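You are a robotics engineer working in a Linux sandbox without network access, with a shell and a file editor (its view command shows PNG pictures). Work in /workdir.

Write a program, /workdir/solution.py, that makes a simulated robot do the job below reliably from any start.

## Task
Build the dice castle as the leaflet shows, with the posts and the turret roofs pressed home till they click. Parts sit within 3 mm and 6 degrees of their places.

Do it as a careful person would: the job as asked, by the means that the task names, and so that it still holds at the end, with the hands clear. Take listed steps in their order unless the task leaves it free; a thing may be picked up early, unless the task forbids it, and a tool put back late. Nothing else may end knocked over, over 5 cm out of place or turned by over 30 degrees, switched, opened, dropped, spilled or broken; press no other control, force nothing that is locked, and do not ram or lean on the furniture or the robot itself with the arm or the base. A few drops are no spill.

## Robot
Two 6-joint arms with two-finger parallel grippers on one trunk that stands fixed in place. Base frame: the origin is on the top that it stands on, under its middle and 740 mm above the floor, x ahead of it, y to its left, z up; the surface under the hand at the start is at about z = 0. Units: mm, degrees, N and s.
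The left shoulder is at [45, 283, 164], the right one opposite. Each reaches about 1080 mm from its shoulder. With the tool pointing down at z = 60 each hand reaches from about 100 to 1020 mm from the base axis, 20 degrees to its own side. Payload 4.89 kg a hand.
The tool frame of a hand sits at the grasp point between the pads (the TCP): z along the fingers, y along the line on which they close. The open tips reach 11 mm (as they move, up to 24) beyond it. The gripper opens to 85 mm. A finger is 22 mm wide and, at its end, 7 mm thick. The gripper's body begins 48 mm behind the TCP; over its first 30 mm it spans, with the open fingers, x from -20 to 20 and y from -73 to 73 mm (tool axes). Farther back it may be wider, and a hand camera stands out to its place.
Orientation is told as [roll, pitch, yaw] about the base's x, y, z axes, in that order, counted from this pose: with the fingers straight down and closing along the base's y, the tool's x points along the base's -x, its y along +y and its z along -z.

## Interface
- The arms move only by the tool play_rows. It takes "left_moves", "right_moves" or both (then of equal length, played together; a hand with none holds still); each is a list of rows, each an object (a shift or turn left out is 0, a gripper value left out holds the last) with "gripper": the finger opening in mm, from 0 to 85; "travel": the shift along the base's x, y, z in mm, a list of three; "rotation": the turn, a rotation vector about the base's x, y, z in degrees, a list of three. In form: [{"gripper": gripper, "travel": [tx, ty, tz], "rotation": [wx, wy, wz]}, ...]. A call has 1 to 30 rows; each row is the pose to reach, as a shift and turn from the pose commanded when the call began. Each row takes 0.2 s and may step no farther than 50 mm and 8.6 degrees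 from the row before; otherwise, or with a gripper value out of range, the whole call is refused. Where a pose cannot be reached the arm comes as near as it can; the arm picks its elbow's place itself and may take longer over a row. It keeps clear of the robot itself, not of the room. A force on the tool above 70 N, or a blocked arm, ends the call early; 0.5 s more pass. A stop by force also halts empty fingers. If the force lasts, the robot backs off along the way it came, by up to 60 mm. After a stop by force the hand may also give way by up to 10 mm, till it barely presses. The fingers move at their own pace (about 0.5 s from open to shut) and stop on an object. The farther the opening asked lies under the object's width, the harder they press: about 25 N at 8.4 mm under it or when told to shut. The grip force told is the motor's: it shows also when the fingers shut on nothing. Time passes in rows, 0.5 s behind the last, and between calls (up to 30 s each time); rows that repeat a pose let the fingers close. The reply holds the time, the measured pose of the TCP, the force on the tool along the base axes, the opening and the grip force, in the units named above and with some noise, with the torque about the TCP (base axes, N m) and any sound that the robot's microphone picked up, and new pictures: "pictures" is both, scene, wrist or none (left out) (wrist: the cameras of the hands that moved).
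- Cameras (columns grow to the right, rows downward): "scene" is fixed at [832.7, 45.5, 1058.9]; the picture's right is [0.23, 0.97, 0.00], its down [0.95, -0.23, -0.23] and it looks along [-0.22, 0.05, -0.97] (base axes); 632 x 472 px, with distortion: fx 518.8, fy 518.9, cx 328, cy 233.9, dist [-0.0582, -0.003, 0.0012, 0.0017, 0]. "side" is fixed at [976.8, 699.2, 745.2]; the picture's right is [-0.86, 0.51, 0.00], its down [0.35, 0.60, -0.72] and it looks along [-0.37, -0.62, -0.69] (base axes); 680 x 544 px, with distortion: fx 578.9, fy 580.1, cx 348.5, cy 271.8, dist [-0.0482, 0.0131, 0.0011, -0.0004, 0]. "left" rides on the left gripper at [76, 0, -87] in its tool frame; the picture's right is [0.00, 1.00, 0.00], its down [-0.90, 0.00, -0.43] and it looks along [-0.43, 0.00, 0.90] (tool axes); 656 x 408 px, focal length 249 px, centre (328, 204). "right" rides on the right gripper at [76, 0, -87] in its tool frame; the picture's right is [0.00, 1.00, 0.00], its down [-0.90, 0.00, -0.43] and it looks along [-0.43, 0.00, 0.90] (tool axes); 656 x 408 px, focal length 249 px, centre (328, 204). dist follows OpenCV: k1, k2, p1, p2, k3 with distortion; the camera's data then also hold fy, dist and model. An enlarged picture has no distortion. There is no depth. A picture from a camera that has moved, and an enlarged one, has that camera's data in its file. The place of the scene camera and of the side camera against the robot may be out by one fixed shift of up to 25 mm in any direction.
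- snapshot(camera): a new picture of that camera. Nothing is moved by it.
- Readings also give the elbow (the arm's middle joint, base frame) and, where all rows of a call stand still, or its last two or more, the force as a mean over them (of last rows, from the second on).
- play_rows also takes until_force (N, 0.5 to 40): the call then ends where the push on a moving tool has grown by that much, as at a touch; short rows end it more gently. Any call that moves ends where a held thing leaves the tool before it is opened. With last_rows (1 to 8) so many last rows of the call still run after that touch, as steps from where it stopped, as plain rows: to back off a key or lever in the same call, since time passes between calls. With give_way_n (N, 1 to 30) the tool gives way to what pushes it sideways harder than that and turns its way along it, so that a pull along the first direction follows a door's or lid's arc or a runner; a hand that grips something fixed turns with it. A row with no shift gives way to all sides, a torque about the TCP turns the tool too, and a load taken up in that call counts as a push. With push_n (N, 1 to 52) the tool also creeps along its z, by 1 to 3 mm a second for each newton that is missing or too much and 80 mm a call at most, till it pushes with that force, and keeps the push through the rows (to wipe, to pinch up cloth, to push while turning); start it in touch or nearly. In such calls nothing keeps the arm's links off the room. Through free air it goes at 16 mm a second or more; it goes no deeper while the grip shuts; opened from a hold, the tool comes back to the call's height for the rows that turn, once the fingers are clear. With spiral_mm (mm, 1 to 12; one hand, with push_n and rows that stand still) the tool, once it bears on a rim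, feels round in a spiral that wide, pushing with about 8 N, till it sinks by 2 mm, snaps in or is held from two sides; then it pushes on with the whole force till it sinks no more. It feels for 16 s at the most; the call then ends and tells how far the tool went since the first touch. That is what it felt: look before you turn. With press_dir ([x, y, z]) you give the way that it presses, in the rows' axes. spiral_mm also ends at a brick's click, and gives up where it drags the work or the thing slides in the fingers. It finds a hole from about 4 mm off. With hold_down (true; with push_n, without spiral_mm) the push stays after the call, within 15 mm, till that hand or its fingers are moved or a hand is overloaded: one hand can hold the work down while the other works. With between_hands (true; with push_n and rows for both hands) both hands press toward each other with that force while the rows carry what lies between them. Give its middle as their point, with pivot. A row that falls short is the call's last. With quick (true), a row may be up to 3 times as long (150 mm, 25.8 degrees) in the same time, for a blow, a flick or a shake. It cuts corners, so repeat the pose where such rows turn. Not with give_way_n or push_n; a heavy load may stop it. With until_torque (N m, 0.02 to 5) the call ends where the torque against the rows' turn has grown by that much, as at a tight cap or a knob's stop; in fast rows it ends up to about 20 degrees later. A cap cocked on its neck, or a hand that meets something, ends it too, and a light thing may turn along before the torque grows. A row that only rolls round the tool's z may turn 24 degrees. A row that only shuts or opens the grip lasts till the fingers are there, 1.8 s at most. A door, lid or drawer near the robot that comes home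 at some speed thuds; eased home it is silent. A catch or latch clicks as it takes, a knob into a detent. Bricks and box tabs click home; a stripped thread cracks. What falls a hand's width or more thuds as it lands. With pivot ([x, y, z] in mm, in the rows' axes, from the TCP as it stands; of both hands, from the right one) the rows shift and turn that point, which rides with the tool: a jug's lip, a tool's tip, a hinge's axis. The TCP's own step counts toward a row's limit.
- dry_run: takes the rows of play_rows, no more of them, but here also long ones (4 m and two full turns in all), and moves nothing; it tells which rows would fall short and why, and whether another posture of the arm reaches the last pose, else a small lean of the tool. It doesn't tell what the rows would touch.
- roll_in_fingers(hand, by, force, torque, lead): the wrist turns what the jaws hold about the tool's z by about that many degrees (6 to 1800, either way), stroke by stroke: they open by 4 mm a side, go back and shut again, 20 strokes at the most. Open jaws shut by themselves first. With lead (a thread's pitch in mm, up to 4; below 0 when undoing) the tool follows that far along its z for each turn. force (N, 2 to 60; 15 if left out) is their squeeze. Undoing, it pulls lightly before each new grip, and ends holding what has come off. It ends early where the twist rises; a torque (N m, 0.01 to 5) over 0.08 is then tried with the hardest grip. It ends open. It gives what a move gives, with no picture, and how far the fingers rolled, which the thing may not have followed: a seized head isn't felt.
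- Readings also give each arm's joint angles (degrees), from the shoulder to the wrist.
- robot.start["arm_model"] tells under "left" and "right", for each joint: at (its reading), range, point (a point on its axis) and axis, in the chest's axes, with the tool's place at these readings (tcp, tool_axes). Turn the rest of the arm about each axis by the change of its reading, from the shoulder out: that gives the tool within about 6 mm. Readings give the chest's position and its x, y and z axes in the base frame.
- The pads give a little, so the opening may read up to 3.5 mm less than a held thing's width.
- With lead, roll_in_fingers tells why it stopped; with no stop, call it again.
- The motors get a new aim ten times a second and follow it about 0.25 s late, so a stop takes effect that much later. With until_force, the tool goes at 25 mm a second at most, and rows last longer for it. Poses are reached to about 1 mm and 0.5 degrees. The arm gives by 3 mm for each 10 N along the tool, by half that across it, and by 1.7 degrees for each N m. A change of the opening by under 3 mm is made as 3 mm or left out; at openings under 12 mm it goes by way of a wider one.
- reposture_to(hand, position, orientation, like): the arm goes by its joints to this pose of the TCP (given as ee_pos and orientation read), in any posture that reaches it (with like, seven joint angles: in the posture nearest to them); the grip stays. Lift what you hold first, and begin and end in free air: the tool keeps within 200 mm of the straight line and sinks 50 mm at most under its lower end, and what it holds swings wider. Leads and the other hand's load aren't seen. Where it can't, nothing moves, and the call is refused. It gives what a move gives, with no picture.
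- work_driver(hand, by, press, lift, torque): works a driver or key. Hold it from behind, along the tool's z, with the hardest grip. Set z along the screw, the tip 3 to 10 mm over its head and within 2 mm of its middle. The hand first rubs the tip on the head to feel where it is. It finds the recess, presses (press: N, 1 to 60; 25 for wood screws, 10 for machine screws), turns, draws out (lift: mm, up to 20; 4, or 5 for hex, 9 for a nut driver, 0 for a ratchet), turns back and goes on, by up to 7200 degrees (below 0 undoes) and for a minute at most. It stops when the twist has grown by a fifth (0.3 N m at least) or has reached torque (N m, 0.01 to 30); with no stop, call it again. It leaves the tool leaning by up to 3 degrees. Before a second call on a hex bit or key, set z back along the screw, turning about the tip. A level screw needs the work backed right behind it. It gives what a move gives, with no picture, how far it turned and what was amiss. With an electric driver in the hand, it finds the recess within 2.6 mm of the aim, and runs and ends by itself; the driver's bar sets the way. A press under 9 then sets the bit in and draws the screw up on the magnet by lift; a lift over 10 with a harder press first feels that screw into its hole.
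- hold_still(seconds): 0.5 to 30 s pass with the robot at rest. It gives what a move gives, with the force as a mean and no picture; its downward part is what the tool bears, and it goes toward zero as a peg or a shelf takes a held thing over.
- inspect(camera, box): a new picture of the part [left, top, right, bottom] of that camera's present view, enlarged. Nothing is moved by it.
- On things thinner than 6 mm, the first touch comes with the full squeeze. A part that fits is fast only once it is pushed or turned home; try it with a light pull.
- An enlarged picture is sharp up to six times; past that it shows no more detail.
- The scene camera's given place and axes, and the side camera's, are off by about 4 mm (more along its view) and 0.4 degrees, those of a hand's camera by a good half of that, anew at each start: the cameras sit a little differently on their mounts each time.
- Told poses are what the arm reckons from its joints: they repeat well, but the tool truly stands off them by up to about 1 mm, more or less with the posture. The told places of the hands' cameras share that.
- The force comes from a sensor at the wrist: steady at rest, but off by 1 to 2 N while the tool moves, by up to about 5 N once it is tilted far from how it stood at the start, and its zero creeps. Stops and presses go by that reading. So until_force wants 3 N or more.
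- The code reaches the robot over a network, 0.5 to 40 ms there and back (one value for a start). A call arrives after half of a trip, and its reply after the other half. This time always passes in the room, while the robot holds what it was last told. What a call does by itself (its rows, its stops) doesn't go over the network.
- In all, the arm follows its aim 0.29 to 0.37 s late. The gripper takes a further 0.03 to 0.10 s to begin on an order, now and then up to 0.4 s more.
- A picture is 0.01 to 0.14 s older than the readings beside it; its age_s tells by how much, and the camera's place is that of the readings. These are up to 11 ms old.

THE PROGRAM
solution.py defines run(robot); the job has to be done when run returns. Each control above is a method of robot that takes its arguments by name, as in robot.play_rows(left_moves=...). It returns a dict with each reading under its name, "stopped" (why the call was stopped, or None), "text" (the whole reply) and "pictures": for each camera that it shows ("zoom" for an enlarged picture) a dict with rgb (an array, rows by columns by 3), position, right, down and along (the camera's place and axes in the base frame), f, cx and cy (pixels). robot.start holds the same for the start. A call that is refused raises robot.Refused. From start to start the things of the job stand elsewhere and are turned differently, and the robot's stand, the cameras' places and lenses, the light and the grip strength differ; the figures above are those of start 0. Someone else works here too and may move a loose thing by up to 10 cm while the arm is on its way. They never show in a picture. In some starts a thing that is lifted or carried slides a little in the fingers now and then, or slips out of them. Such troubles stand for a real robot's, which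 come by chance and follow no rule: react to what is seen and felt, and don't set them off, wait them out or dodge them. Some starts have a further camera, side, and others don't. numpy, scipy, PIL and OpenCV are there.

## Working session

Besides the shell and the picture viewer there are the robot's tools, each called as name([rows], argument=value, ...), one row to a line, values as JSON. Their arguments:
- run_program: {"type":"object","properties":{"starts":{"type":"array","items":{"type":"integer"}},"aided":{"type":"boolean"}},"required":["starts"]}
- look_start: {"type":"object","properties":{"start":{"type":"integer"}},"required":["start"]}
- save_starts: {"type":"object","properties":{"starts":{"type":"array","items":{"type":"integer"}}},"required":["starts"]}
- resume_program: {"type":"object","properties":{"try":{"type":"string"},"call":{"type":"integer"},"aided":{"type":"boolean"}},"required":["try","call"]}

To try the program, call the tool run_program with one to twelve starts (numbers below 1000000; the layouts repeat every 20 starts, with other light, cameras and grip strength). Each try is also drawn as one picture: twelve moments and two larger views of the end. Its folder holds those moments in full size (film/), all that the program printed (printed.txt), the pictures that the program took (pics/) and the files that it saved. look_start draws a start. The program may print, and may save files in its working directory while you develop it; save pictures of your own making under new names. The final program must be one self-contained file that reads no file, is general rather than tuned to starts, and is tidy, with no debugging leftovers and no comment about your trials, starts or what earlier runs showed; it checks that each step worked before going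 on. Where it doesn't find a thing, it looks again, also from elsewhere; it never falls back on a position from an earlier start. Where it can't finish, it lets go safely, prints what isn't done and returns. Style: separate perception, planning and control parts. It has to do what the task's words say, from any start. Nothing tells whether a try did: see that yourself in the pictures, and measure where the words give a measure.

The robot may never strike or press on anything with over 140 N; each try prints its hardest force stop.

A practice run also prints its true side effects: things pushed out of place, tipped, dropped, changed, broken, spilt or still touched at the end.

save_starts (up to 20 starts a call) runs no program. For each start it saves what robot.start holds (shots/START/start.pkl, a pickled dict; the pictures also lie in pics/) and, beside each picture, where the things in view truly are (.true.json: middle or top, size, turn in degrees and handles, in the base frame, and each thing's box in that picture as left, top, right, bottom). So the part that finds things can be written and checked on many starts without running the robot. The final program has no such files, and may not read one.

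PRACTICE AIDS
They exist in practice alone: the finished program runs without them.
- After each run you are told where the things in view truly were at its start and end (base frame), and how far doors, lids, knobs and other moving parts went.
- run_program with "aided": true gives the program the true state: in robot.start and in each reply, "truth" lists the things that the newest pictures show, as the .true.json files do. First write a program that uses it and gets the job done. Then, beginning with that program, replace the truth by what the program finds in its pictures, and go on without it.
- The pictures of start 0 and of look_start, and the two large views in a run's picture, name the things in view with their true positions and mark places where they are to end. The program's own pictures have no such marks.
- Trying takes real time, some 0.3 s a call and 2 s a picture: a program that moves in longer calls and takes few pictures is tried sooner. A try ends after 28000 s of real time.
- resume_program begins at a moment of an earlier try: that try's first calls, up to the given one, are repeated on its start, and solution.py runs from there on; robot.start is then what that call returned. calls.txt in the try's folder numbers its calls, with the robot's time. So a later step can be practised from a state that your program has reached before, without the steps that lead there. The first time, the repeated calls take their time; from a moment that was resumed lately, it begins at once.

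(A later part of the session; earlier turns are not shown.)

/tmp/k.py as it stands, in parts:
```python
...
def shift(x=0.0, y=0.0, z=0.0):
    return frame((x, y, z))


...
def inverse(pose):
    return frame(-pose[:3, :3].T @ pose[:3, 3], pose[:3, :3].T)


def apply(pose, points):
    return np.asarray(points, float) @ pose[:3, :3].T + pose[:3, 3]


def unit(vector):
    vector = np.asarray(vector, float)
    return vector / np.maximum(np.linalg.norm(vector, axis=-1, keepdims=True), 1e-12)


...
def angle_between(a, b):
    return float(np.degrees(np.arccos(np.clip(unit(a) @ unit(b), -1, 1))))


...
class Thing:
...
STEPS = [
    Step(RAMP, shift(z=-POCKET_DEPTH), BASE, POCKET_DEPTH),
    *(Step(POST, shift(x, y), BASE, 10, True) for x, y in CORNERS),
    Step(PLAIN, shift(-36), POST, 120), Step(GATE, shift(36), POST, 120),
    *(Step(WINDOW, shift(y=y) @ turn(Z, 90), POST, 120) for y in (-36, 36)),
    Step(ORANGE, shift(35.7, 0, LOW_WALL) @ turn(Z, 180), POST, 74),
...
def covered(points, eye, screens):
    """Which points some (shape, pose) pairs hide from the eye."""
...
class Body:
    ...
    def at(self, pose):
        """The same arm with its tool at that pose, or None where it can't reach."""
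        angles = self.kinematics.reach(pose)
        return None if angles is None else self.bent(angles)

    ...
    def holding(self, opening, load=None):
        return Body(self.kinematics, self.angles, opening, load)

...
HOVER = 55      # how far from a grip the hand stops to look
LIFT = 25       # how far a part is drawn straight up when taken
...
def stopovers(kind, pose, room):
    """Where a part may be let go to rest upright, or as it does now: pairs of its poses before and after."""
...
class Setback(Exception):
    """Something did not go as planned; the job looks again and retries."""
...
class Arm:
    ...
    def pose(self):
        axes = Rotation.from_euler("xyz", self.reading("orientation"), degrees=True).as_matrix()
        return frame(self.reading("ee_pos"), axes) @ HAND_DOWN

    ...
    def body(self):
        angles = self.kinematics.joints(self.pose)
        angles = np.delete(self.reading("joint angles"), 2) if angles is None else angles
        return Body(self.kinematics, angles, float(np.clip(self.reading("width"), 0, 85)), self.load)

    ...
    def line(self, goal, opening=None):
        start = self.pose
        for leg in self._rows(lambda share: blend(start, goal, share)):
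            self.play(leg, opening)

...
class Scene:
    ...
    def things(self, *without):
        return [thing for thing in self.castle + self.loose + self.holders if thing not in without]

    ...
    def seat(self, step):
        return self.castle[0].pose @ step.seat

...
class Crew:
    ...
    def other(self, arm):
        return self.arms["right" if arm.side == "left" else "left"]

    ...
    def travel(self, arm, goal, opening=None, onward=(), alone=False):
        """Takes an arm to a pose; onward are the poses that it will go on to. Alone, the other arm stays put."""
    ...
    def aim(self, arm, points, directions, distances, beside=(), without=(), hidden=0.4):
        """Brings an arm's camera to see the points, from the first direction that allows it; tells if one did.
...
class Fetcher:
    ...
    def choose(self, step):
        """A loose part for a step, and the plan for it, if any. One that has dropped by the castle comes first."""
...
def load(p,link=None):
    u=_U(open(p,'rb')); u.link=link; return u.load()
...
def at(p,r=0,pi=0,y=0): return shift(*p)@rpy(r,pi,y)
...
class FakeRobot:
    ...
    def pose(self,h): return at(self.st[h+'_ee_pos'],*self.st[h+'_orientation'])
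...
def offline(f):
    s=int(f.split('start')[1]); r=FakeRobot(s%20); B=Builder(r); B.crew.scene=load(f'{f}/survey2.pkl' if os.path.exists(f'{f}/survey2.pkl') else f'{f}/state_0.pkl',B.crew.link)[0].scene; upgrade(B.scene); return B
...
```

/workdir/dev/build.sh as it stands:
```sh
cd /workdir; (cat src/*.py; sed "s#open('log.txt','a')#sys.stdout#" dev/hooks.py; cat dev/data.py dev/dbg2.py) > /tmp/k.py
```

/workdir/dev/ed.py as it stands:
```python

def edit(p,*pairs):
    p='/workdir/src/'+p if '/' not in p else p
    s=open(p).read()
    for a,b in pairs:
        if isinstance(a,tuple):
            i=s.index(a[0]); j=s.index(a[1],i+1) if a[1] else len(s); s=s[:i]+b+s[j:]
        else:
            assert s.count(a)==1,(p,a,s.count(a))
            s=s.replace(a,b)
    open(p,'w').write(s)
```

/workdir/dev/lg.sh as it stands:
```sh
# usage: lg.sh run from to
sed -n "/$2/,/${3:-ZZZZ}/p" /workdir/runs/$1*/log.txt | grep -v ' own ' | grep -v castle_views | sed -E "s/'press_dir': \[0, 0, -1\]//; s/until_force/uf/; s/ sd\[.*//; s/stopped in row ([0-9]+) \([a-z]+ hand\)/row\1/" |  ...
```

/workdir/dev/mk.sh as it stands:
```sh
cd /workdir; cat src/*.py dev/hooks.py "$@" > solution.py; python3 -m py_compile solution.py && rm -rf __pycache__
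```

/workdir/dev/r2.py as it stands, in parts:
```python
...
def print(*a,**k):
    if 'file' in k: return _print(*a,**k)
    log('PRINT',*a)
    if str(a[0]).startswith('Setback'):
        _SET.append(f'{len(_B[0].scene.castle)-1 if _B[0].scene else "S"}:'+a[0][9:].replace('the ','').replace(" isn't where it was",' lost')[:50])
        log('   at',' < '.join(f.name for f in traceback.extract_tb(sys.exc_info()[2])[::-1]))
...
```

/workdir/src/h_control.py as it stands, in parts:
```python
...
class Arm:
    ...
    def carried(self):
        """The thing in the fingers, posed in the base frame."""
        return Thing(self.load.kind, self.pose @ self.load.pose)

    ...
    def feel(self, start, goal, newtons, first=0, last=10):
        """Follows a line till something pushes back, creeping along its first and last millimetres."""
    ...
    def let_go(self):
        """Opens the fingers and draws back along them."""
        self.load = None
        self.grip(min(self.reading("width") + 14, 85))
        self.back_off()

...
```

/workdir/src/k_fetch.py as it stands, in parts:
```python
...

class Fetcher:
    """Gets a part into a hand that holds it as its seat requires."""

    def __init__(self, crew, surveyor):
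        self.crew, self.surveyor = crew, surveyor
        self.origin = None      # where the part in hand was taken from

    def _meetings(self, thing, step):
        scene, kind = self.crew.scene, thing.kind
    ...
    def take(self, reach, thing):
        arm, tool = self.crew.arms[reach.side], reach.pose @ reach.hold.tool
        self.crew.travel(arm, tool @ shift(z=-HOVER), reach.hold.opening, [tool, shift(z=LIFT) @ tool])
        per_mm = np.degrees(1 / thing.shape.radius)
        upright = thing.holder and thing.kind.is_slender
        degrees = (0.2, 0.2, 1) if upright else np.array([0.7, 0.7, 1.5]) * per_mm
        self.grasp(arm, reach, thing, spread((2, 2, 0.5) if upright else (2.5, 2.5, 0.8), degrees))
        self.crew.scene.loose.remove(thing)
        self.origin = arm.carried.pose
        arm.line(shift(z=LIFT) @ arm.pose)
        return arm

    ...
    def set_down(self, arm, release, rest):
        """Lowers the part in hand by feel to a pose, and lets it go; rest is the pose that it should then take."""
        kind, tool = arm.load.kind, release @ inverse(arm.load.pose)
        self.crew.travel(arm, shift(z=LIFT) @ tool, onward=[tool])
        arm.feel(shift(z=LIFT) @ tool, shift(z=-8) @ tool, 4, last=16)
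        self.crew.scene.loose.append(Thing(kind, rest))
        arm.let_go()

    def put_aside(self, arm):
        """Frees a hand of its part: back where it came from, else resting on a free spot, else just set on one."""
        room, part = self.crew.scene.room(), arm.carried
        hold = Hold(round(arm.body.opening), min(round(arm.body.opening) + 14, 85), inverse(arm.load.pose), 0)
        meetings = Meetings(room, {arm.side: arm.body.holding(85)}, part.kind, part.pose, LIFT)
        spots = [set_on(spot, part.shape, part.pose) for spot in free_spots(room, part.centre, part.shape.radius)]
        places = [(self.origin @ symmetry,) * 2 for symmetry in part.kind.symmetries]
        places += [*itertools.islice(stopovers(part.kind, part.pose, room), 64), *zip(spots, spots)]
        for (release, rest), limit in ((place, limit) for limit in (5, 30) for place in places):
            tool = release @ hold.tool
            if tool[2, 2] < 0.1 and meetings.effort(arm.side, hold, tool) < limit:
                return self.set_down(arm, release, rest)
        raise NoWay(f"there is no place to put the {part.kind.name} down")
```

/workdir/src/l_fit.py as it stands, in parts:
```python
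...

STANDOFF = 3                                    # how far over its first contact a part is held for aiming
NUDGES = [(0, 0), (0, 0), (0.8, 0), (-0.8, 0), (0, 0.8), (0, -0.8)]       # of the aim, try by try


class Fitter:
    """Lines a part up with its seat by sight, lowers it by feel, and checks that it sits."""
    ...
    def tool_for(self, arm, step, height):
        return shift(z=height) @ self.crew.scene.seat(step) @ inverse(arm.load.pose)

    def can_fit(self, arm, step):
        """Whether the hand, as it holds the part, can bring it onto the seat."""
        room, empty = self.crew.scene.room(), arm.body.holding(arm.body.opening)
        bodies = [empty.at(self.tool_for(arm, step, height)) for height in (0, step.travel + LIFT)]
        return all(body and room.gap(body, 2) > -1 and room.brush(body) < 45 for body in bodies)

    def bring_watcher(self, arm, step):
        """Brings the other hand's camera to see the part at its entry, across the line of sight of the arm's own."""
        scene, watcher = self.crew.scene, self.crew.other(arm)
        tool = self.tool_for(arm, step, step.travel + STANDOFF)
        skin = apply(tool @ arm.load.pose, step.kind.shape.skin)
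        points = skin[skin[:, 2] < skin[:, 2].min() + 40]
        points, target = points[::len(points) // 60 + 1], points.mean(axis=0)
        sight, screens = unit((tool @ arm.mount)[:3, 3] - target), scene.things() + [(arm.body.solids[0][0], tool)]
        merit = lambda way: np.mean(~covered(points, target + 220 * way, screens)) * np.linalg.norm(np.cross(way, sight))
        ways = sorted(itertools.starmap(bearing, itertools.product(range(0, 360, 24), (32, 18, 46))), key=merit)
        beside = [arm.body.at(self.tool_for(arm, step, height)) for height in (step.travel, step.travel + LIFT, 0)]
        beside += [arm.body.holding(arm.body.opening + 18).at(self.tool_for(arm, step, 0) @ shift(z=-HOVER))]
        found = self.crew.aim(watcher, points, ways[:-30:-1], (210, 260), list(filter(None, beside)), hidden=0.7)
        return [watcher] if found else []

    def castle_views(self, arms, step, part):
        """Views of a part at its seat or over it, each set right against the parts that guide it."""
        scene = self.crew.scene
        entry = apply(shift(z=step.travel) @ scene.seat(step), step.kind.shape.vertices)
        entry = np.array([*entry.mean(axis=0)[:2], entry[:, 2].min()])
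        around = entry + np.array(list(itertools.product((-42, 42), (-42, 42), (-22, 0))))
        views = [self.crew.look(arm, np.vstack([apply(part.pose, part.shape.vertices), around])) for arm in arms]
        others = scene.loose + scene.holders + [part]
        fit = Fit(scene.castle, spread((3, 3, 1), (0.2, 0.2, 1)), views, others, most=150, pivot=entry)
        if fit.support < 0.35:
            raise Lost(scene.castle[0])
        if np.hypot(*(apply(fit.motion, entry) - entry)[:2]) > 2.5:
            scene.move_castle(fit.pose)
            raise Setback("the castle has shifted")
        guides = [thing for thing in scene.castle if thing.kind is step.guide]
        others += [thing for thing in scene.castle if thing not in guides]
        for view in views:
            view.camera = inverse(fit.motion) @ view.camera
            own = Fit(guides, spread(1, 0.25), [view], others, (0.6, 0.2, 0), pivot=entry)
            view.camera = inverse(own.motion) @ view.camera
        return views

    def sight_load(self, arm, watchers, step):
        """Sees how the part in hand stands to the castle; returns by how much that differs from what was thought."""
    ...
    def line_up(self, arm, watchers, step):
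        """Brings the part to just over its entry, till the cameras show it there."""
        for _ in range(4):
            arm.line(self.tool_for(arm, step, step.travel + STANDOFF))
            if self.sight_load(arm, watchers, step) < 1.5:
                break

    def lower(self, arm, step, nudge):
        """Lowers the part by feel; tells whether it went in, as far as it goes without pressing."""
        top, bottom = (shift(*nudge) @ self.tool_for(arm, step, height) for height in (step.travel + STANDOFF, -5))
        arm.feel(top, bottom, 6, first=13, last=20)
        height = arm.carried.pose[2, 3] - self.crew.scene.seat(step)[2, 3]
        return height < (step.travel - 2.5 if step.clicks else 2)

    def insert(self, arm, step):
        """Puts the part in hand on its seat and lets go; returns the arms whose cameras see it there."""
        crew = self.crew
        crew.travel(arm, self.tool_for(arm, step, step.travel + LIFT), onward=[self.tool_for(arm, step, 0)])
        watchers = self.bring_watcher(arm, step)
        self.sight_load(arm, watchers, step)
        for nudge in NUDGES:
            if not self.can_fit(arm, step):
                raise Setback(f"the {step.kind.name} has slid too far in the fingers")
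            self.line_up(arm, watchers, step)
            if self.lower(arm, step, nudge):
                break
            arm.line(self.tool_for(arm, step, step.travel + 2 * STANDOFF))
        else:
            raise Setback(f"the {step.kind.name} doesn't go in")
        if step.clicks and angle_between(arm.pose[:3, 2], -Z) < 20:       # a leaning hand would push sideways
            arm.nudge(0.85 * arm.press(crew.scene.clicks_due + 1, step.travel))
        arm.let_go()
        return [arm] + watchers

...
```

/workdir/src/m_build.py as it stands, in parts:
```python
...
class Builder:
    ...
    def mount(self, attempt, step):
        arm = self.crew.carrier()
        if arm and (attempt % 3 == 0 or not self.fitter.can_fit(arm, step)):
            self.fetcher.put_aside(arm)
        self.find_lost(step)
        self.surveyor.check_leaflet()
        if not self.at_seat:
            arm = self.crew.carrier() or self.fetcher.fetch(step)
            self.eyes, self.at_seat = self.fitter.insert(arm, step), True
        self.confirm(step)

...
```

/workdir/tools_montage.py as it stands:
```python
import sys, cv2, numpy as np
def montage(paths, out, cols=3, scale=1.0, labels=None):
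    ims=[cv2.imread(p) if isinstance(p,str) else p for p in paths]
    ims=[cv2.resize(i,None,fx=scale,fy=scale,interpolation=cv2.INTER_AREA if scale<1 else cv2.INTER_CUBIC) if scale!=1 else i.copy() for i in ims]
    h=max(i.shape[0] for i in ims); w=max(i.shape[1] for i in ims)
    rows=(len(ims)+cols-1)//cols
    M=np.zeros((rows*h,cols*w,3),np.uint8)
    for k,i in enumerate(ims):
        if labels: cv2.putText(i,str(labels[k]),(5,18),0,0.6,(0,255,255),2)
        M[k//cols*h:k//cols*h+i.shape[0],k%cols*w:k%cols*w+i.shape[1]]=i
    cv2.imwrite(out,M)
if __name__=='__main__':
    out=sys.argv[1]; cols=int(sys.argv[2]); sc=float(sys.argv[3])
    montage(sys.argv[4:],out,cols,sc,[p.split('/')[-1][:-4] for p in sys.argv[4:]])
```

```bash
cd /workdir; cat > /tmp/e.py <<'E'
exec(open('/workdir/dev/ed.py').read())
edit('l_fit.py',
 (("    def bring_watcher","    def castle_views"),
 '''    def bring_watcher(self, arm, step, anew):
        """Brings the other hand's camera to see the part at its entry; anew, from elsewhere than it stands.

        It looks along the line on which the fingers close, and so across the sight of the arm's own camera.
        """
        scene, watcher = self.crew.scene, self.crew.other(arm)
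        tool = self.tool_for(arm, step, step.travel + STANDOFF)
        skin = apply(tool @ arm.load.pose, step.kind.shape.skin)
        points = skin[skin[:, 2] < skin[:, 2].min() + 40]
        points, target = points[::len(points) // 60 + 1], points.mean(axis=0)
        screens, present = scene.things() + [(arm.body.solids[0][0], tool)], (watcher.pose @ watcher.mount)[:3, 3]

        def merit(way):
            is_stale = anew and angle_between(way, present - target) < 25
            seen = np.mean(~covered(points, target + 220 * way, screens))
            return seen * abs(way @ tool[:3, 1]) * (0.5 if is_stale else 1)

        ways = sorted(itertools.starmap(bearing, itertools.product(range(0, 360, 20), (32, 18, 46))), key=merit)
        beside = [arm.body.at(self.tool_for(arm, step, height)) for height in (step.travel, step.travel + LIFT, 0)]
        beside += [arm.body.holding(arm.body.opening + 18).at(self.tool_for(arm, step, 0) @ shift(z=-HOVER))]
        found = self.crew.aim(watcher, points, ways[:-36:-1], (210, 260), list(filter(None, beside)), hidden=0.7)
        return [watcher] if found else []

'''),
 (("    def insert(","        if step.clicks and angle"),
 '''    def insert(self, arm, step, is_retry):
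        """Puts the part in hand on its seat and lets go; returns the arms whose cameras see it there."""
        crew = self.crew
        for count, nudge in enumerate(NUDGES):
            if count % 2 == 0:
                crew.travel(arm, self.tool_for(arm, step, step.travel + LIFT), onward=[self.tool_for(arm, step, 0)])
                watchers = self.bring_watcher(arm, step, is_retry or count > 0)
                self.sight_load(arm, watchers, step)
            if not self.can_fit(arm, step):
                raise Setback(f"the {step.kind.name} has slid too far in the fingers")
            self.line_up(arm, watchers, step)
            if self.lower(arm, step, nudge):
                break
            arm.line(self.tool_for(arm, step, step.travel + 2 * STANDOFF))
        else:
            raise Setback(f"the {step.kind.name} doesn't go in")
'''))
edit('m_build.py',("self.fitter.insert(arm, step)","self.fitter.insert(arm, step, attempt > 0)"),
 ("attempt % 3 == 0 or","attempt % 5 == 0 or"))
E
python3 /tmp/e.py; sh dev/build.sh; cat > /tmp/p2.py <<'E'
import os; os.environ['OPENBLAS_NUM_THREADS']='1'
exec(open('/tmp/k.py').read())
for f in sys.argv[1:]:
    B=offline(f); sc=B.scene; sc.is_leaflet_brushed=False; out=[]; t=time.time()
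    for th in sc.loose: th.examined=True
    for n,step in enumerate(STEPS):
        t0=time.time()
        th,p=B.fetcher.choose(step)
        sc.loose.remove(th)
        if p and p.stopover is None:
            arm=B.crew.arms[p.leave.side]
            try:
                arm.load=Thing(step.kind,inverse(p.leave.hold.tool)@inverse(p.leave.pose)@sc.seat(step)); 
                B.crew.link.robot.st[arm.side+'_width']=B.crew.link.readings[arm.side+'_width']=p.leave.hold.width
                B.crew.travel(arm,B.fitter.tool_for(arm,step,step.travel+LIFT),p.leave.hold.width,onward=[B.fitter.tool_for(arm,step,0)])
                w=B.fitter.bring_watcher(arm,step,False)
                tgt=apply(shift(z=step.travel)@sc.seat(step),(0,0,10))
                out.append(f"{step.kind.name[:3]} {arm.side[0]}"+(f"{abs(unit((w[0].pose@w[0].mount)[:3,3]-tgt)@arm.pose[:3,1]):.1f}" if w else 'NONE'))
            except Setback as e: out.append(f'{step.kind.name[:3]} {e}')
            arm.load=None
        sc.castle.append(Thing(step.kind,sc.seat(step)))
        if p and p.stopover is None: arm.line(shift(z=40)@arm.pose)
    print(f.split('start')[1],'%.0fs'%(time.time()-t),'|'.join(out),flush=True)
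E
(python3 /tmp/p2.py runs/023_start40 runs/023_start49 runs/022_start22 & python3 /tmp/p2.py runs/023_start51 runs/022_start23 runs/022_start26; wait) 2>&1 | cut -c1-400
```

```text
51 37s ram r0.8|pos r0.9|pos l0.8|pos l0.9|pos l0.8|pla r0.8|gat r0.8|win l0.9|win l0.9|ora r0.9|yel l0.9|rin r0.8|roo r0.6|roo l0.7|roo r0.7|ban l0.9|ban l0.7
40 53s pos l0.9|pos r0.8|pos l0.9|pos l0.8|pla r0.7|gat r0.9|win l0.9|win l0.9|ora r0.9|yel l0.9|rin r0.8|roo r0.7|roo r0.7|roo r0.5|ban l0.9|ban l0.7
23 38s ram r0.7|pos l0.9|pos l0.8|pos l0.9|pos l0.8|pla l0.7|gat l0.9|win l0.9|win l0.9|ora r0.9|yel l0.8|rin l0.8|roo r0.5|roo r0.6|ban l0.9|ban l0.7
49 58s ram l0.8|pos l0.9|pos l0.9|pos l0.9|pos l0.8|pla l0.9|gat l0.9|win l0.9|win l0.9|ora r0.9|yel l0.9|rin r0.8|roo r0.6|ban l0.9|ban l0.7
26 50s ram r0.7|pos r0.9|pos l0.8|pos l0.9|pos l0.8|pla r0.7|gat r0.8|win l0.9|win l0.9|ora l0.9|yel l0.9|rin r0.8|roo r0.7|roo r0.7|ban l0.9|ban l0.7
22 53s ram r0.7|pos l0.9|pos r0.8|pos l0.9|pos l0.8|pla r0.8|gat r0.9|win l0.9|win l0.9|yel l0.9|rin r0.8|roo r0.7|roo l0.8|ban r0.4|ban r0.9
```

```bash
cd /workdir; cat > /tmp/e.py <<'E'
exec(open('/workdir/dev/ed.py').read())
edit('l_fit.py',("""NUDGES = [(0, 0), (0, 0), (0.8, 0), (-0.8, 0), (0, 0.8), (0, -0.8)]       # of the aim, try by try
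""",""),
("STANDOFF = 3                                    # how","STANDOFF = 3        # how"))
edit('k_fetch.py',
 ("class Fetcher:","""NUDGES = [(0, 0), (0, 0), (0.8, 0), (-0.8, 0), (0, 0.8), (0, -0.8)]     # of the aim, try by try


class Fetcher:"""),
 (("        arm.feel(shift(z=LIFT) @ tool, shift(z=-8)","    def put_aside"),
 '''        for nudge in NUDGES[1:]:
            arm.feel(shift(*nudge, LIFT) @ tool, shift(*nudge, -8) @ tool, 4, first=16, last=16)
            if arm.pose[2, 3] < tool[2, 3] + 6:
                self.crew.scene.loose.append(Thing(kind, rest))
                return arm.let_go()
            arm.line(shift(z=LIFT) @ tool)
        self.origins = []
        raise Setback(f"something is in the way under the {kind.name}")

'''),
 ("self.origin = None      # where the part in hand was taken from","self.origins = []       # the poses in which the part in hand can go back where it was taken from"),
 ("self.origin = arm.carried.pose","self.origins = [arm.carried.pose @ symmetry for symmetry in thing.kind.symmetries]"),
 ("""        places = [(self.origin @ symmetry,) * 2 for symmetry in part.kind.symmetries]
        places += [*itertools.islice(stopovers(part.kind, part.pose, room), 64), *zip(spots, spots)]
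""","""        places = [*zip(self.origins, self.origins), *itertools.islice(stopovers(part.kind, part.pose, room), 64),
                  *zip(spots, spots)]
"""))
E
python3 /tmp/e.py; sh dev/mk.sh dev/trace.py dev/r2.py
```

```text
(no output)
```

run_program(starts=[40,44,51,53,30,32], aided=true)

```text
start 40: the program ran to its end; ended at 1502 s after 655 calls; force stops 0; side effects: tower roof1 is still touched; picture: runs/024_start40/film.png
truly, at the start (base frame, mm): dice ramp middle [434.0, -144.0, 23.0], turned 9.0 degrees; battlement ring middle [401.0, -250.0, 16.0], turned 13.0 degrees; gate wall middle [501.0, 175.0, 56.0], turned 90.0 degrees; plain wall middle [501.0, 275.0, 56.0], turned 90.0 degrees; window wall middle [530.0, 359.0, 62.0], turned -180.0 degrees; window wall middle [530.0, 419.0, 62.0], turned -180.0 degrees; orange baffle middle [652.0, 442.0, 24.0], turned 105.0 degrees; yellow baffle middle [631.0, 285.0, 58.0], turned 90.0 degrees; banner middle [730.0, 185.0, 44.0], turned 90.0 degrees; banner middle [730.0, 285.0, 44.0], turned 90.0 degrees; corner post middle [500.0, -95.0, 71.0], turned 90.0 degrees; corner post middle [500.0, -160.0, 71.0], turned 90.0 degrees; corner post middle [500.0, -225.0, 71.0], turned 90.0 degrees; corner post middle [500.0, -290.0, 71.0], turned 90.0 degrees; turret roof middle [500.0, 29.0, 14.0], turned 161.0 degrees; turret roof middle [735.0, -108.0, 14.0], turned 115.0 degrees
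truly, at the end (base frame, mm): dice ramp middle [584.0, 35.0, 29.0], turned 90.0 degrees; battlement ring middle [584.0, 36.0, 145.0], turned -180.0 degrees; gate wall middle [619.0, 35.0, 70.0], turned 90.0 degrees; plain wall middle [548.0, 35.0, 70.0], turned 90.0 degrees; window wall middle [583.0, -1.0, 76.0], turned -180.0 degrees; window wall middle [584.0, 71.0, 76.0], turned -180.0 degrees; orange baffle middle [603.0, 35.0, 98.0], turned 90.0 degrees; yellow baffle middle [564.0, 35.0, 109.0], turned 90.0 degrees; banner middle [730.0, 185.0, 44.0], turned 90.0 degrees; banner middle [730.0, 285.0, 44.0], turned 90.0 degrees; corner post middle [547.0, -1.0, 75.0], turned 89.0 degrees; corner post middle [547.0, 71.0, 75.0], turned 91.0 degrees; corner post middle [619.0, 71.0, 75.0], turned 90.0 degrees; corner post middle [619.0, -1.0, 75.0], turned 89.0 degrees; turret roof middle [500.0, 29.0, 14.0], turned 161.0 degrees; turret roof middle [611.0, -281.0, 50.0], turned -78.0 degrees
GAVE UP ['12:roof lost', '13:something is in way under roof', '13:something is in way under roof', '13:something is in way under roof', '13:something is in way under roof', '13:something is in way under roof', '13:something is in way under roof', '13:something is in way under roof', '13:something is in way under roof', '13:something is in way under roof', '13:something is in way under roof', '13:something is in way under roof', '13:something is in way under roof', '13:something is in way under roof', '13:something is in way under roof', '13:something is in way under roof', '13:something is in way under roof', '13:something is in way under roof', '13:something is in way under roof', '13:something is in way under roof', '13:something is in way under roof', '13:something is in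 way under roof', '13:something is in way under roof', '13:something is in way under roof', '13:something is in way under roof']

start 44: the program ran to its end; ended at 1479 s after 630 calls; force stops 0; side effects: none; picture: runs/024_start44/film.png
truly, at the start (base frame, mm): dice ramp middle [746.0, -161.0, 26.0], turned -53.0 degrees; battlement ring middle [394.0, -247.0, 13.0], turned -4.0 degrees; gate wall middle [501.0, 175.0, 56.0], turned 90.0 degrees; plain wall middle [501.0, 275.0, 56.0], turned 90.0 degrees; window wall middle [530.0, 359.0, 62.0], turned -180.0 degrees; window wall middle [530.0, 419.0, 62.0], turned -180.0 degrees; orange baffle middle [620.0, 465.0, 20.0], turned -1.0 degrees; yellow baffle middle [631.0, 285.0, 58.0], turned 90.0 degrees; banner middle [730.0, 185.0, 44.0], turned 90.0 degrees; banner middle [730.0, 285.0, 44.0], turned 90.0 degrees; corner post middle [500.0, -95.0, 71.0], turned 90.0 degrees; corner post middle [500.0, -160.0, 71.0], turned 90.0 degrees; corner post middle [500.0, -225.0, 71.0], turned 90.0 degrees; corner post middle [500.0, -290.0, 71.0], turned 90.0 degrees; turret roof middle [443.0, -134.0, 11.0], turned 114.0 degrees; turret roof middle [492.0, -57.0, 14.0], turned -142.0 degrees
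truly, at the end (base frame, mm): dice ramp middle [583.0, 34.0, 29.0], turned 90.0 degrees; battlement ring middle [583.0, 35.0, 145.0], turned -90.0 degrees; gate wall middle [619.0, 35.0, 70.0], turned 90.0 degrees; plain wall middle [547.0, 35.0, 70.0], turned 90.0 degrees; window wall middle [583.0, -1.0, 76.0], turned -180.0 degrees; window wall middle [583.0, 71.0, 76.0], turned -180.0 degrees; orange baffle middle [602.0, 35.0, 98.0], turned 90.0 degrees; yellow baffle middle [564.0, 35.0, 109.0], turned 90.0 degrees; banner middle [715.0, -12.0, 58.0], turned 90.0 degrees; banner middle [715.0, 82.0, 58.0], turned 90.0 degrees; corner post middle [619.0, -1.0, 75.0], turned 91.0 degrees; corner post middle [547.0, -1.0, 75.0], turned 89.0 degrees; corner post middle [619.0, 71.0, 75.0], turned 89.0 degrees; corner post middle [547.0, 71.0, 75.0], turned 89.0 degrees; turret roof middle [619.0, -1.0, 167.0], turned 86.0 degrees; turret roof middle [547.0, 71.0, 167.0], turned 135.0 degrees
BUILT clicks 8 ['15:roof lost']

start 51: the program ran to its end; ended at 1137 s after 530 calls; force stops 0; side effects: none; picture: runs/024_start51/film.png
truly, at the start (base frame, mm): dice ramp middle [397.0, -250.0, 20.0], turned 152.0 degrees; battlement ring middle [626.0, -164.0, 19.0], turned -149.0 degrees; gate wall middle [501.0, 175.0, 56.0], turned 90.0 degrees; plain wall middle [501.0, 275.0, 56.0], turned 90.0 degrees; window wall middle [530.0, 359.0, 62.0], turned -180.0 degrees; window wall middle [530.0, 419.0, 62.0], turned -180.0 degrees; orange baffle middle [674.0, 414.0, 24.0], turned 92.0 degrees; yellow baffle middle [631.0, 285.0, 58.0], turned 90.0 degrees; banner middle [730.0, 185.0, 44.0], turned 90.0 degrees; banner middle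 [730.0, 285.0, 44.0], turned 90.0 degrees; corner post middle [500.0, -95.0, 71.0], turned 90.0 degrees; corner post middle [500.0, -160.0, 71.0], turned 90.0 degrees; corner post middle [500.0, -225.0, 71.0], turned 90.0 degrees; corner post middle [500.0, -290.0, 71.0], turned 90.0 degrees; turret roof middle [468.0, -49.0, 14.0], turned 139.0 degrees; turret roof middle [419.0, -126.0, 8.0], turned 21.0 degrees
truly, at the end (base frame, mm): dice ramp middle [582.0, 35.0, 29.0], turned 90.0 degrees; battlement ring middle [583.0, 35.0, 145.0], turned 179.0 degrees; gate wall middle [619.0, 35.0, 70.0], turned 90.0 degrees; plain wall middle [547.0, 35.0, 70.0], turned 90.0 degrees; window wall middle [583.0, -1.0, 76.0], turned -180.0 degrees; window wall middle [583.0, 71.0, 76.0], turned 180.0 degrees; orange baffle middle [602.0, 35.0, 98.0], turned 90.0 degrees; yellow baffle middle [563.0, 34.0, 109.0], turned 90.0 degrees; banner middle [715.0, -12.0, 58.0], turned 90.0 degrees; banner middle [715.0, 82.0, 58.0], turned 90.0 degrees; corner post middle [619.0, 71.0, 75.0], turned 90.0 degrees; corner post middle [619.0, -1.0, 75.0], turned 89.0 degrees; corner post middle [547.0, -1.0, 75.0], turned 90.0 degrees; corner post middle [547.0, 71.0, 75.0], turned 90.0 degrees; turret roof middle [619.0, 71.0, 167.0], turned 162.0 degrees; turret roof middle [619.0, -1.0, 167.0], turned -90.0 degrees
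BUILT clicks 8 []

start 53: the program ran to its end; ended at 1245 s after 536 calls; force stops 0; side effects: none; picture: runs/024_start53/film.png
truly, at the start (base frame, mm): dice ramp middle [408.0, -223.0, 20.0], turned 158.0 degrees; battlement ring middle [603.0, -147.0, 19.0], turned 112.0 degrees; gate wall middle [501.0, 175.0, 56.0], turned 90.0 degrees; plain wall middle [501.0, 275.0, 56.0], turned 90.0 degrees; window wall middle [530.0, 359.0, 62.0], turned -180.0 degrees; window wall middle [530.0, 419.0, 62.0], turned -180.0 degrees; orange baffle middle [739.0, 369.0, 24.0], turned 29.0 degrees; yellow baffle middle [631.0, 285.0, 58.0], turned 90.0 degrees; banner middle [730.0, 185.0, 44.0], turned 90.0 degrees; banner middle [730.0, 285.0, 44.0], turned 90.0 degrees; corner post middle [500.0, -95.0, 71.0], turned 90.0 degrees; corner post middle [500.0, -160.0, 71.0], turned 90.0 degrees; corner post middle [500.0, -225.0, 71.0], turned 90.0 degrees; corner post middle [500.0, -290.0, 71.0], turned 90.0 degrees; turret roof middle [659.0, -251.0, 14.0], turned -157.0 degrees; turret roof middle [506.0, 8.0, 14.0], turned 87.0 degrees
truly, at the end (base frame, mm): dice ramp middle [583.0, 35.0, 29.0], turned 90.0 degrees; battlement ring middle [582.0, 35.0, 145.0], turned 91.0 degrees; gate wall middle [618.0, 35.0, 70.0], turned 90.0 degrees; plain wall middle [547.0, 35.0, 70.0], turned 90.0 degrees; window wall middle [583.0, -1.0, 76.0], turned -179.0 degrees; window wall middle [583.0, 71.0, 76.0], turned -179.0 degrees; orange baffle middle [602.0, 34.0, 98.0], turned 90.0 degrees; yellow baffle middle [563.0, 35.0, 109.0], turned 90.0 degrees; banner middle [714.0, 82.0, 58.0], turned 90.0 degrees; banner middle [715.0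, -12.0, 58.0], turned 89.0 degrees; corner post middle [619.0, -1.0, 75.0], turned 90.0 degrees; corner post middle [547.0, 71.0, 75.0], turned 89.0 degrees; corner post middle [547.0, -1.0, 75.0], turned 89.0 degrees; corner post middle [619.0, 71.0, 75.0], turned 89.0 degrees; turret roof middle [546.0, 71.0, 167.0], turned 109.0 degrees; turret roof middle [618.0, 72.0, 167.0], turned 163.0 degrees
BUILT clicks 8 []

start 30: the program ran to its end; ended at 1207 s after 526 calls; force stops 0; side effects: none; picture: runs/024_start30/film.png
truly, at the start (base frame, mm): dice ramp middle [615.0, -165.0, 26.0], turned 90.0 degrees; battlement ring middle [618.0, -2.0, 19.0], turned -113.0 degrees; gate wall middle [501.0, 275.0, 56.0], turned 90.0 degrees; plain wall middle [501.0, 375.0, 56.0], turned 90.0 degrees; window wall middle [530.0, 459.0, 62.0], turned -180.0 degrees; window wall middle [530.0, 519.0, 62.0], turned -180.0 degrees; orange baffle middle [634.0, 275.0, 46.0], turned 90.0 degrees; yellow baffle middle [631.0, 385.0, 58.0], turned 90.0 degrees; banner middle [730.0, 285.0, 44.0], turned 90.0 degrees; banner middle [730.0, 385.0, 44.0], turned 90.0 degrees; corner post middle [500.0, 5.0, 71.0], turned 90.0 degrees; corner post middle [500.0, -60.0, 71.0], turned 90.0 degrees; corner post middle [500.0, -125.0, 71.0], turned 90.0 degrees; corner post middle [500.0, -190.0, 71.0], turned 90.0 degrees; turret roof middle [662.0, -164.0, 14.0], turned -166.0 degrees; turret roof middle [496.0, 85.0, 14.0], turned 42.0 degrees
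truly, at the end (base frame, mm): dice ramp middle [583.0, 135.0, 29.0], turned 90.0 degrees; battlement ring middle [582.0, 135.0, 145.0], turned 180.0 degrees; gate wall middle [618.0, 135.0, 70.0], turned 90.0 degrees; plain wall middle [547.0, 135.0, 70.0], turned 90.0 degrees; window wall middle [583.0, 171.0, 76.0], turned -180.0 degrees; window wall middle [583.0, 99.0, 76.0], turned -180.0 degrees; orange baffle middle [602.0, 135.0, 98.0], turned 90.0 degrees; yellow baffle middle [563.0, 135.0, 109.0], turned 90.0 degrees; banner middle [715.0, 88.0, 58.0], turned 90.0 degrees; banner middle [715.0, 182.0, 58.0], turned 91.0 degrees; corner post middle [547.0, 99.0, 75.0], turned 89.0 degrees; corner post middle [619.0, 171.0, 75.0], turned 89.0 degrees; corner post middle [619.0, 99.0, 75.0], turned 90.0 degrees; corner post middle [547.0, 171.0, 75.0], turned 89.0 degrees; turret roof middle [618.0, 99.0, 167.0], turned -72.0 degrees; turret roof middle [618.0, 171.0, 167.0], turned 48.0 degrees
BUILT clicks 8 ['5:plain wall lost']

start 32: the program ran to its end; ended at 879 s after 402 calls; force stops 0; side effects: none; picture: runs/024_start32/film.png
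truly, at the start (base frame, mm): dice ramp middle [472.0, 98.0, 26.0], turned 92.0 degrees; battlement ring middle [615.0, -35.0, 19.0], turned 90.0 degrees; gate wall middle [501.0, 275.0, 56.0], turned 90.0 degrees; plain wall middle [501.0, 375.0, 56.0], turned 90.0 degrees; window wall middle [530.0, 459.0, 62.0], turned -180.0 degrees; window wall middle [530.0, 519.0, 62.0], turned -180.0 degrees; orange baffle middle [634.0, 275.0, 46.0], turned 90.0 degrees; yellow baffle middle [631.0, 385.0, 58.0], turned 90.0 degrees; banner middle [730.0, 285.0, 44.0], turned 90.0 degrees; banner middle [730.0, 385.0, 44.0], turned 90.0 degrees; corner post middle [500.0, 5.0, 71.0], turned 90.0 degrees; corner post middle [500.0, -60.0, 71.0], turned 90.0 degrees; corner post middle [500.0, -125.0, 71.0], turned 90.0 degrees; corner post middle [500.0, -190.0, 71.0], turned 90.0 degrees; turret roof middle [679.0, -136.0, 14.0], turned -22.0 degrees; turret roof middle [559.0, -140.0, 14.0], turned 42.0 degrees
truly, at the end (base frame, mm): dice ramp middle [583.0, 134.0, 29.0], turned 90.0 degrees; battlement ring middle [583.0, 134.0, 145.0], turned 90.0 degrees; gate wall middle [619.0, 135.0, 70.0], turned 90.0 degrees; plain wall middle [547.0, 135.0, 70.0], turned 90.0 degrees; window wall middle [583.0, 171.0, 76.0], turned -180.0 degrees; window wall middle [583.0, 99.0, 76.0], turned -179.0 degrees; orange baffle middle [602.0, 135.0, 98.0], turned 90.0 degrees; yellow baffle middle [563.0, 134.0, 109.0], turned 90.0 degrees; banner middle [730.0, 285.0, 44.0], turned 90.0 degrees; banner middle [729.0, 385.0, 44.0], turned 90.0 degrees; corner post middle [547.0, 171.0, 75.0], turned 92.0 degrees; corner post middle [547.0, 99.0, 75.0], turned 89.0 degrees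; corner post middle [619.0, 171.0, 75.0], turned 89.0 degrees; corner post middle [619.0, 99.0, 75.0], turned 90.0 degrees; turret roof middle [679.0, -136.0, 14.0], turned -22.0 degrees; turret roof middle [547.0, 170.0, 168.0], turned 145.0 degrees
GAVE UP ["14:right arm can't make way", "14:right arm can't make way", "14:right arm can't make way", "14:right arm can't make way", "14:right arm can't make way", "14:right arm can't make way", "14:right arm can't make way", "14:right arm can't make way", "14:right arm can't make way", "14:right arm can't make way", "14:right arm can't make way", "14:right arm can't make way"]
```

```bash
cd /workdir; W=200 sh dev/lg.sh 024_start40 "STEP 12" "STATE 13a2" | grep -v "saved search" | head -50; echo; W=200 sh dev/lg.sh 024_start32 "STEP 13" "STATE 14a2" | grep -v "saved search" | head -40; grep -h leant runs/02[34]*/log.txt | cut -c1-200 | head
```

```text
[  700] STEP 12 roof
[  713]   search ['roof'] 3 views -> [('[ 730.  -285.1    6.2] rpy[ -0.4   0.1 -14.7]', 'truth-model [  5.  177.   -8.8] tilt 115 turn None')]
[  714]   plan roof [ 730.  -285.1    6.2] rpy[ -0.4   0.1 -14.7] truth-model [  5.  177.   -8.8] tilt 115 turn None 0.2 r0w25>r0
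[  716]    fit135 grasp roof v1 sup0.08 d[-0.4  3.9  0.2 -0.   0.1 -0.1]
[  716] PRINT Setback: the roof isn't where it was
[  716]    at grasp < take < fetch < mount < _mount < persist
[  716] STATE 12a1 call 338 t 748.5
[  725]   search ['roof'] 3 views -> [('[ 635.3 -253.     5.8] rpy[-1.2  0.7  4.6]', 'truth-model [ 99.6 144.6  -8.4] tilt 115 turn None')]
[  742]   search ['roof'] 3 views -> [('[ 635.6 -252.7    6. ] rpy[-0.1 -0.1 -5.7]', 'truth-model [ 99.4 144.6  -8.6] tilt 115 turn None')]
[  746]   plan roof [ 635.6 -252.7    6. ] rpy[-0.1 -0.1 -5.7] truth-model [ 99.4 144.6  -8.6] tilt 115 turn None 0.2 r0w25>r0
[  749]    fit138 grasp roof v1 sup0.93 d[-0.1 -0.2  0.3  0.2  0.3  0.6]
[  750]   #357 t804.5 r {'uf': 5} pos[635.1, -253.3, 33.8] F[0.1, 1.2, 0.0] w39.3  
[  761]    fit142 sight_load roof v2 sup0.69 d[-0.5 -0.4  0.1  1.2 -1.1  0. ]
[  765]    fit146 sight_load roof v2 sup0.67 d[-0.1 -0.3  0.1  0.4  0.2  0.1]
[  768]   #367 t821.1 r {'uf': 6} pos[547.5, 0.4, 178.4] F[-0.3, 0.4, 0.3] w24.9 row11: TOUCH 
[  773]   #370 t824.9 r {} pos[547.3, 0.0, 177.2] F[-1.3, -1.1, 18.3] w24.9 heard: snap 
[  781]    fit150 <lambda> roof v2 sup0.91 d[-0.3  0.1  0.2 -0.1 -0.5  0.5]
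[  781]    truth-model [ -46.6   30.  -152.6] tilt 115 turn None clicks 5
[  781] STATE 13 call 377 t 831.9
[  781] STEP 13 roof
[  792]   search ['roof'] 3 views -> [('[ 746.3 -117.5   21.5] rpy[-173.9   65.   -33.4]', 'truth-model [ 0.2 -0.3 -0.5] tilt 115 turn None')]
[  813]   plan roof [ 746.3 -117.5   21.5] rpy[-173.9   65.   -33.4] truth-model [ 0.2 -0.3 -0.5] tilt 115 turn None 4.9 r10w25_r77
[  820]    fit152 grasp roof v1 sup0.91 d[ 0.   0.2  0.1 -0.5  1.3 -0.8]
[  821]   #389 t878.8 r {'uf': 5} pos[738.1, -109.5, 34.2] F[0.0, 0.4, 0.0] w38.7  
[  829]   #393 t891.5 r {'uf': 4} pos[612.1, -299.5, 33.3] F[0.4, 2.3, 3.6] w24.3 row15: TOUCH 
[  832]   #395 t896.6 r {'uf': 4} pos[613.1, -298.9, 32.6] F[-1.6, 5.2, 9.5] w24.3 row16: TOUCH 
[  834]   #397 t901.4 r {'uf': 4} pos[611.0, -299.4, 33.3] F[0.2, 1.2, 1.6] w24.3 row15: TOUCH 
[  837]   #399 t906.1 r {'uf': 4} pos[611.6, -299.1, 33.0] F[-0.6, 3.6, 6.3] w24.3 row15: TOUCH 
[  839]   #401 t911.0 r {'uf': 4} pos[612.6, -300.7, 33.3] F[-1.7, 5.3, 8.8] w24.3 row15: TOUCH 
[  839] PRINT Setback: something is in the way under the roof
[  839]    at set_down < fetch < mount < _mount < persist
[  839] STATE 13a1 call 402 t 912.2
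[  842]   #404 t917.1 r {'uf': 4} pos[612.7, -299.1, 33.3] F[0.6, 0.4, 1.5] w24.3 row15: TOUCH 
[  844]   #406 t922.0 r {'uf': 4} pos[612.8, -300.0, 33.3] F[0.6, 0.8, 1.3] w24.3 row15: TOUCH 
[  846]   #408 t926.8 r {'uf': 4} pos[611.0, -299.7, 32.9] F[0.4, 0.2, 1.1] w24.3 row15: TOUCH 
[  849]   #410 t931.6 r {'uf': 4} pos[612.0, -298.9, 32.9] F[0.2, 1.2, 1.5] w24.3 row15: TOUCH 
[  852]   #412 t936.4 r {'uf': 4} pos[612.0, -300.0, 33.0] F[-1.2, 2.5, 6.9] w24.3 row15: TOUCH 
[  853] PRINT Setback: something is in the way under the roof
[  853]    at set_down < put_aside < mount < _mount < persist
[  853] STATE 13a2 call 413 t 937.6

[  723] STEP 13 roof
[  736]   search ['roof'] 3 views -> [('[ 553.3 -153.9   21.8] rpy[-179.1   64.5 -111.3]', 'truth-model [-0.   0.  -0.6] tilt 115 turn None')]
[  749]   plan roof [ 553.3 -153.9   21.8] rpy[-179.1   64.5 -111.3] truth-model [-0.   0.  -0.6] tilt 115 turn None 4.3 r41w25>r75
[  754]    fit141 grasp roof v1 sup0.88 d[ 0.2  0.4  0.3  0.1 -0.8  0.2]
[  755]   #384 t810.0 r {'uf': 5} pos[561.9, -133.2, 33.4] F[-1.1, 0.0, 0.7] w38.4  
[  769]    fit145 sight_load roof v2 sup0.75 d[-0.1  0.7 -0.2  0.1 -0.4  0.2]
[  774]    fit149 sight_load roof v2 sup0.67 d[ 0.2 -0.6  0.2  0.3  0.1 -0.1]
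[  777]   #396 t836.3 r {'uf': 6} pos[533.3, 184.2, 166.7] F[-1.8, -1.9, 5.0] w24.4 row11: TOUCH 
[  780]    fit153 <lambda> roof v2 sup0.87 d[ 0.1 -0.3  1.2 -0.2 -0.3  0.1]
[  880] PRINT Setback: the right arm can't make way
[  880]    at park < travel < press_corner < secure < secure < persist
[  967] PRINT Setback: the right arm can't make way
[  967]    at park < travel < press_corner < secure < secure < persist
[ 1041] PRINT Setback: the right arm can't make way
[ 1041]    at park < travel < press_corner < secure < secure < persist
[ 1108] PRINT Setback: the right arm can't make way
[ 1108]    at park < travel < press_corner < secure < secure < persist
[ 1174] PRINT Setback: the right arm can't make way
[ 1174]    at park < travel < press_corner < secure < secure < persist
[ 1238] PRINT Setback: the right arm can't make way
[ 1238]    at park < travel < press_corner < secure < secure < persist
[ 1296] PRINT Setback: the right arm can't make way
[ 1296]    at park < travel < press_corner < secure < secure < persist
[ 1354] PRINT Setback: the right arm can't make way
[ 1354]    at park < travel < press_corner < secure < secure < persist
[ 1414] PRINT Setback: the right arm can't make way
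[ 1414]    at park < travel < press_corner < secure < secure < persist
[ 1476] PRINT Setback: the right arm can't make way
[ 1476]    at park < travel < press_corner < secure < secure < persist
[ 1540] PRINT Setback: the right arm can't make way
[ 1540]    at park < travel < press_corner < secure < secure < persist
[ 1606] PRINT Setback: the right arm can't make way
[ 1606]    at park < travel < press_corner < secure < secure < persist
[ 1606] PRINT Not done: roof, roof, banner, banner
```

```bash
cd /workdir; W=200 sh dev/lg.sh 024_start30 "STEP 5" "STEP 6" | grep -v "saved search" | head -30; echo;  W=200 sh dev/lg.sh 024_start44 "STEP 15" "STEP 16" | grep -v "saved search" | head -30
```

```text
[  373] STEP 5 plain wall
[  373]   plan plain wall [499.5 375.4   6. ] rpy[ 0.   0.  -0.2] truth-model [ 2.5 -0.4  0. ] tilt 2 turn None 0.0 l0w3>l0
[  377]    fit37 grasp ? v1 sup0.62 d[-0.3 -1.7  0.1  0.  -0.   0.1]
[  379]   #157 t340.2 l {'uf': 5} pos[498.9, 373.9, 111.0] F[1.6, -0.7, 0.0] w26.6  
[  383]   #160 t344.6 l {} pos[498.6, 373.6, 249.7] F[-0.2, -0.2, -0.3] w0.0 row5: the held thing left the tool 
[  383] PRINT Setback: the plain wall isn't where it was
[  383]    at check_load < play < follow < travel < insert < mount < _mount < persist
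[  383] STATE 5a1 call 160 t 344.6
[  395]   search ['plain wall'] 3 views -> [('[501.1 377.   23. ] rpy[-177.8   82.4 -178.3]', 'truth-model [ 1.4 -0.5 -0.4] tilt 99 turn None')]
[  414]   search ['plain wall'] 3 views -> [('[502.4 377.   24.2] rpy[-179.5   80.7  179.9]', 'truth-model [ 0.3 -0.5 -0.1] tilt 99 turn None')]
[  415]   plan plain wall [502.4 377.   24.2] rpy[-179.5   80.7  179.9] truth-model [ 0.3 -0.5 -0.1] tilt 99 turn None 4.2 l6w63>>r0
[  421]    fit40 grasp plain wall v1 sup0.76 d[-1.9 -0.3  0.8 -0.1 -1.   0.3]
[  423]   #178 t394.8 l {'uf': 5} pos[543.4, 376.7, 28.4] F[-0.4, 0.5, 0.2] w77.8  
[  436]    fit41 grasp plain wall v1 sup0.47 d[ 1.  -0.  -0.3 -0.6  1.9  0.9]
[  438]   #185 t413.1 r {'uf': 5} pos[658.5, -40.6, 338.6] F[0.3, -3.0, 0.7] w27.7  
[  453]    fit45 sight_load plain wall v2 sup0.76 d[ 0.4 -1.2  2.5  2.1 -0.2  0. ]
[  457]    fit49 sight_load plain wall v2 sup0.62 d[-0.7  0.   0.5  0.1  0.2 -0.3]
[  467]   #197 t441.9 r {'uf': 6} pos[546.7, 138.4, 121.2] F[0.4, -0.1, 0.3] w3.2 row30: TOUCH 
[  471]    fit53 <lambda> plain wall v2 sup0.80 d[-0.2  0.1  0.5 -0.2  0.2  0.1]
[  471]    truth-model [ 0.7 -0.4 -0. ] tilt 0 turn None clicks 4
[  471] STATE 6 call 201 t 444.7
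[  471] STEP 6 gate wall

[ 1032] STEP 15 roof
[ 1043]   search ['roof'] 3 views -> [('[ 601.2 -152.4   21.4] rpy[177.2  65.2 175.9]', 'truth-model [  3.7 152.7 152.6] tilt 0 turn None')]
[ 1052]   plan roof [ 601.2 -152.4   21.4] rpy[177.2  65.2 175.9] truth-model [  3.7 152.7 152.6] tilt 0 turn None 4.5 r40w25_r47
[ 1057]    fit176 grasp roof v1 sup0.84 d[ 0.4  0.1  0.6 -0.5  0.   0.8]
[ 1058]   #509 t1193.7 r {'uf': 5} pos[623.5, -153.3, 33.2] F[0.6, 0.0, 0.2] w38.0  
[ 1066]   #513 t1207.8 r {'uf': 4} pos[598.3, -154.0, 34.3] F[1.1, 1.2, -0.9] w24.8 row23: TOUCH 
[ 1077]   search ['roof'] 3 views -> [('[ 606.3 -154.     6.2] rpy[  0.1   0.7 -11.6]', 'truth-model [ 13.5 154.1 144.2] tilt 0 turn None')]
[ 1078]   plan roof [ 606.3 -154.     6.2] rpy[  0.1   0.7 -11.6] truth-model [ 13.5 154.1 144.2] tilt 0 turn None 0.2 l1w25>l0
[ 1082]    fit177 grasp roof v1 sup0.93 d[-0.1 -0.5  0.7 -0.1 -0.4  0.4]
[ 1084]   #527 t1245.4 l {'uf': 5} pos[606.4, -155.0, 34.0] F[-1.2, 0.6, -0.9] w38.8  
[ 1087]   #530 t1250.6 l {} pos[620.9, -98.7, 236.1] F[-1.0, -0.3, -0.6] w0.0 heard: thud / row9: the held thing left the tool 
[ 1087] PRINT Setback: the roof isn't where it was
[ 1087]    at check_load < play < follow < travel < insert < mount < _mount < persist
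[ 1087] STATE 15a1 call 530 t 1250.6
[ 1097]   search ['roof'] 3 views -> []
[ 1119]   search ['roof'] 8 views -> [('[569.8 -70.7   8.8] rpy[-1.3 -9.6 -7.1]', 'truth-model [ 52.9  70.  141.8] tilt 0 turn None')]
[ 1131]   search ['roof'] 3 views -> [('[565.2 -64.2  22. ] rpy[-178.5   65.5  120.7]', 'truth-model [ 47.5  77.4 151.9] tilt 0 turn None')]
[ 1137]   plan roof [565.2 -64.2  22. ] rpy[-178.5   65.5  120.7] truth-model [ 47.5  77.4 151.9] tilt 0 turn None 3.7 r69w25>r45
[ 1143]    fit181 grasp roof v1 sup0.89 d[-0.6 -0.1 -0.6 -0.1 -0.7  0.1]
[ 1145]   #566 t1344.5 r {'uf': 5} pos[578.2, -90.2, 25.1] F[1.3, -2.3, -0.7] w39.2  
[ 1160]    fit185 sight_load roof v2 sup0.77 d[ 0.2 -0.7  0.   1.3  1.2 -0.2]
[ 1163]    fit189 sight_load roof v2 sup0.73 d[ 0.1 -0.   0.   0.1 -0.5 -0.1]
[ 1166]   #577 t1369.5 r {'uf': 6} pos[604.5, 79.1, 176.3] F[0.9, 1.5, -0.6] w24.5 row11: TOUCH 
[ 1170]    fit193 <lambda> roof v2 sup0.91 d[-0.4 -0.1  1.3 -0.3 -0.2  0.7]
[ 1177]   #585 t1386.3 r {'uf': 3} pos[619.1, 70.4, 208.3] F[0.8, 0.7, 0.5] w0.0 row11: TOUCH 
[ 1182]   #588 t1390.2 r {} pos[619.2, 70.0, 206.7] F[1.2, 1.6, 16.4] w0.0 heard: snap 
[ 1184]    truth-model [ -0.1 -71.6   0.4] tilt 0 turn None clicks 8
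[ 1184] STATE 16 call 590 t 1392.4
[ 1184] STEP 16 banner
```

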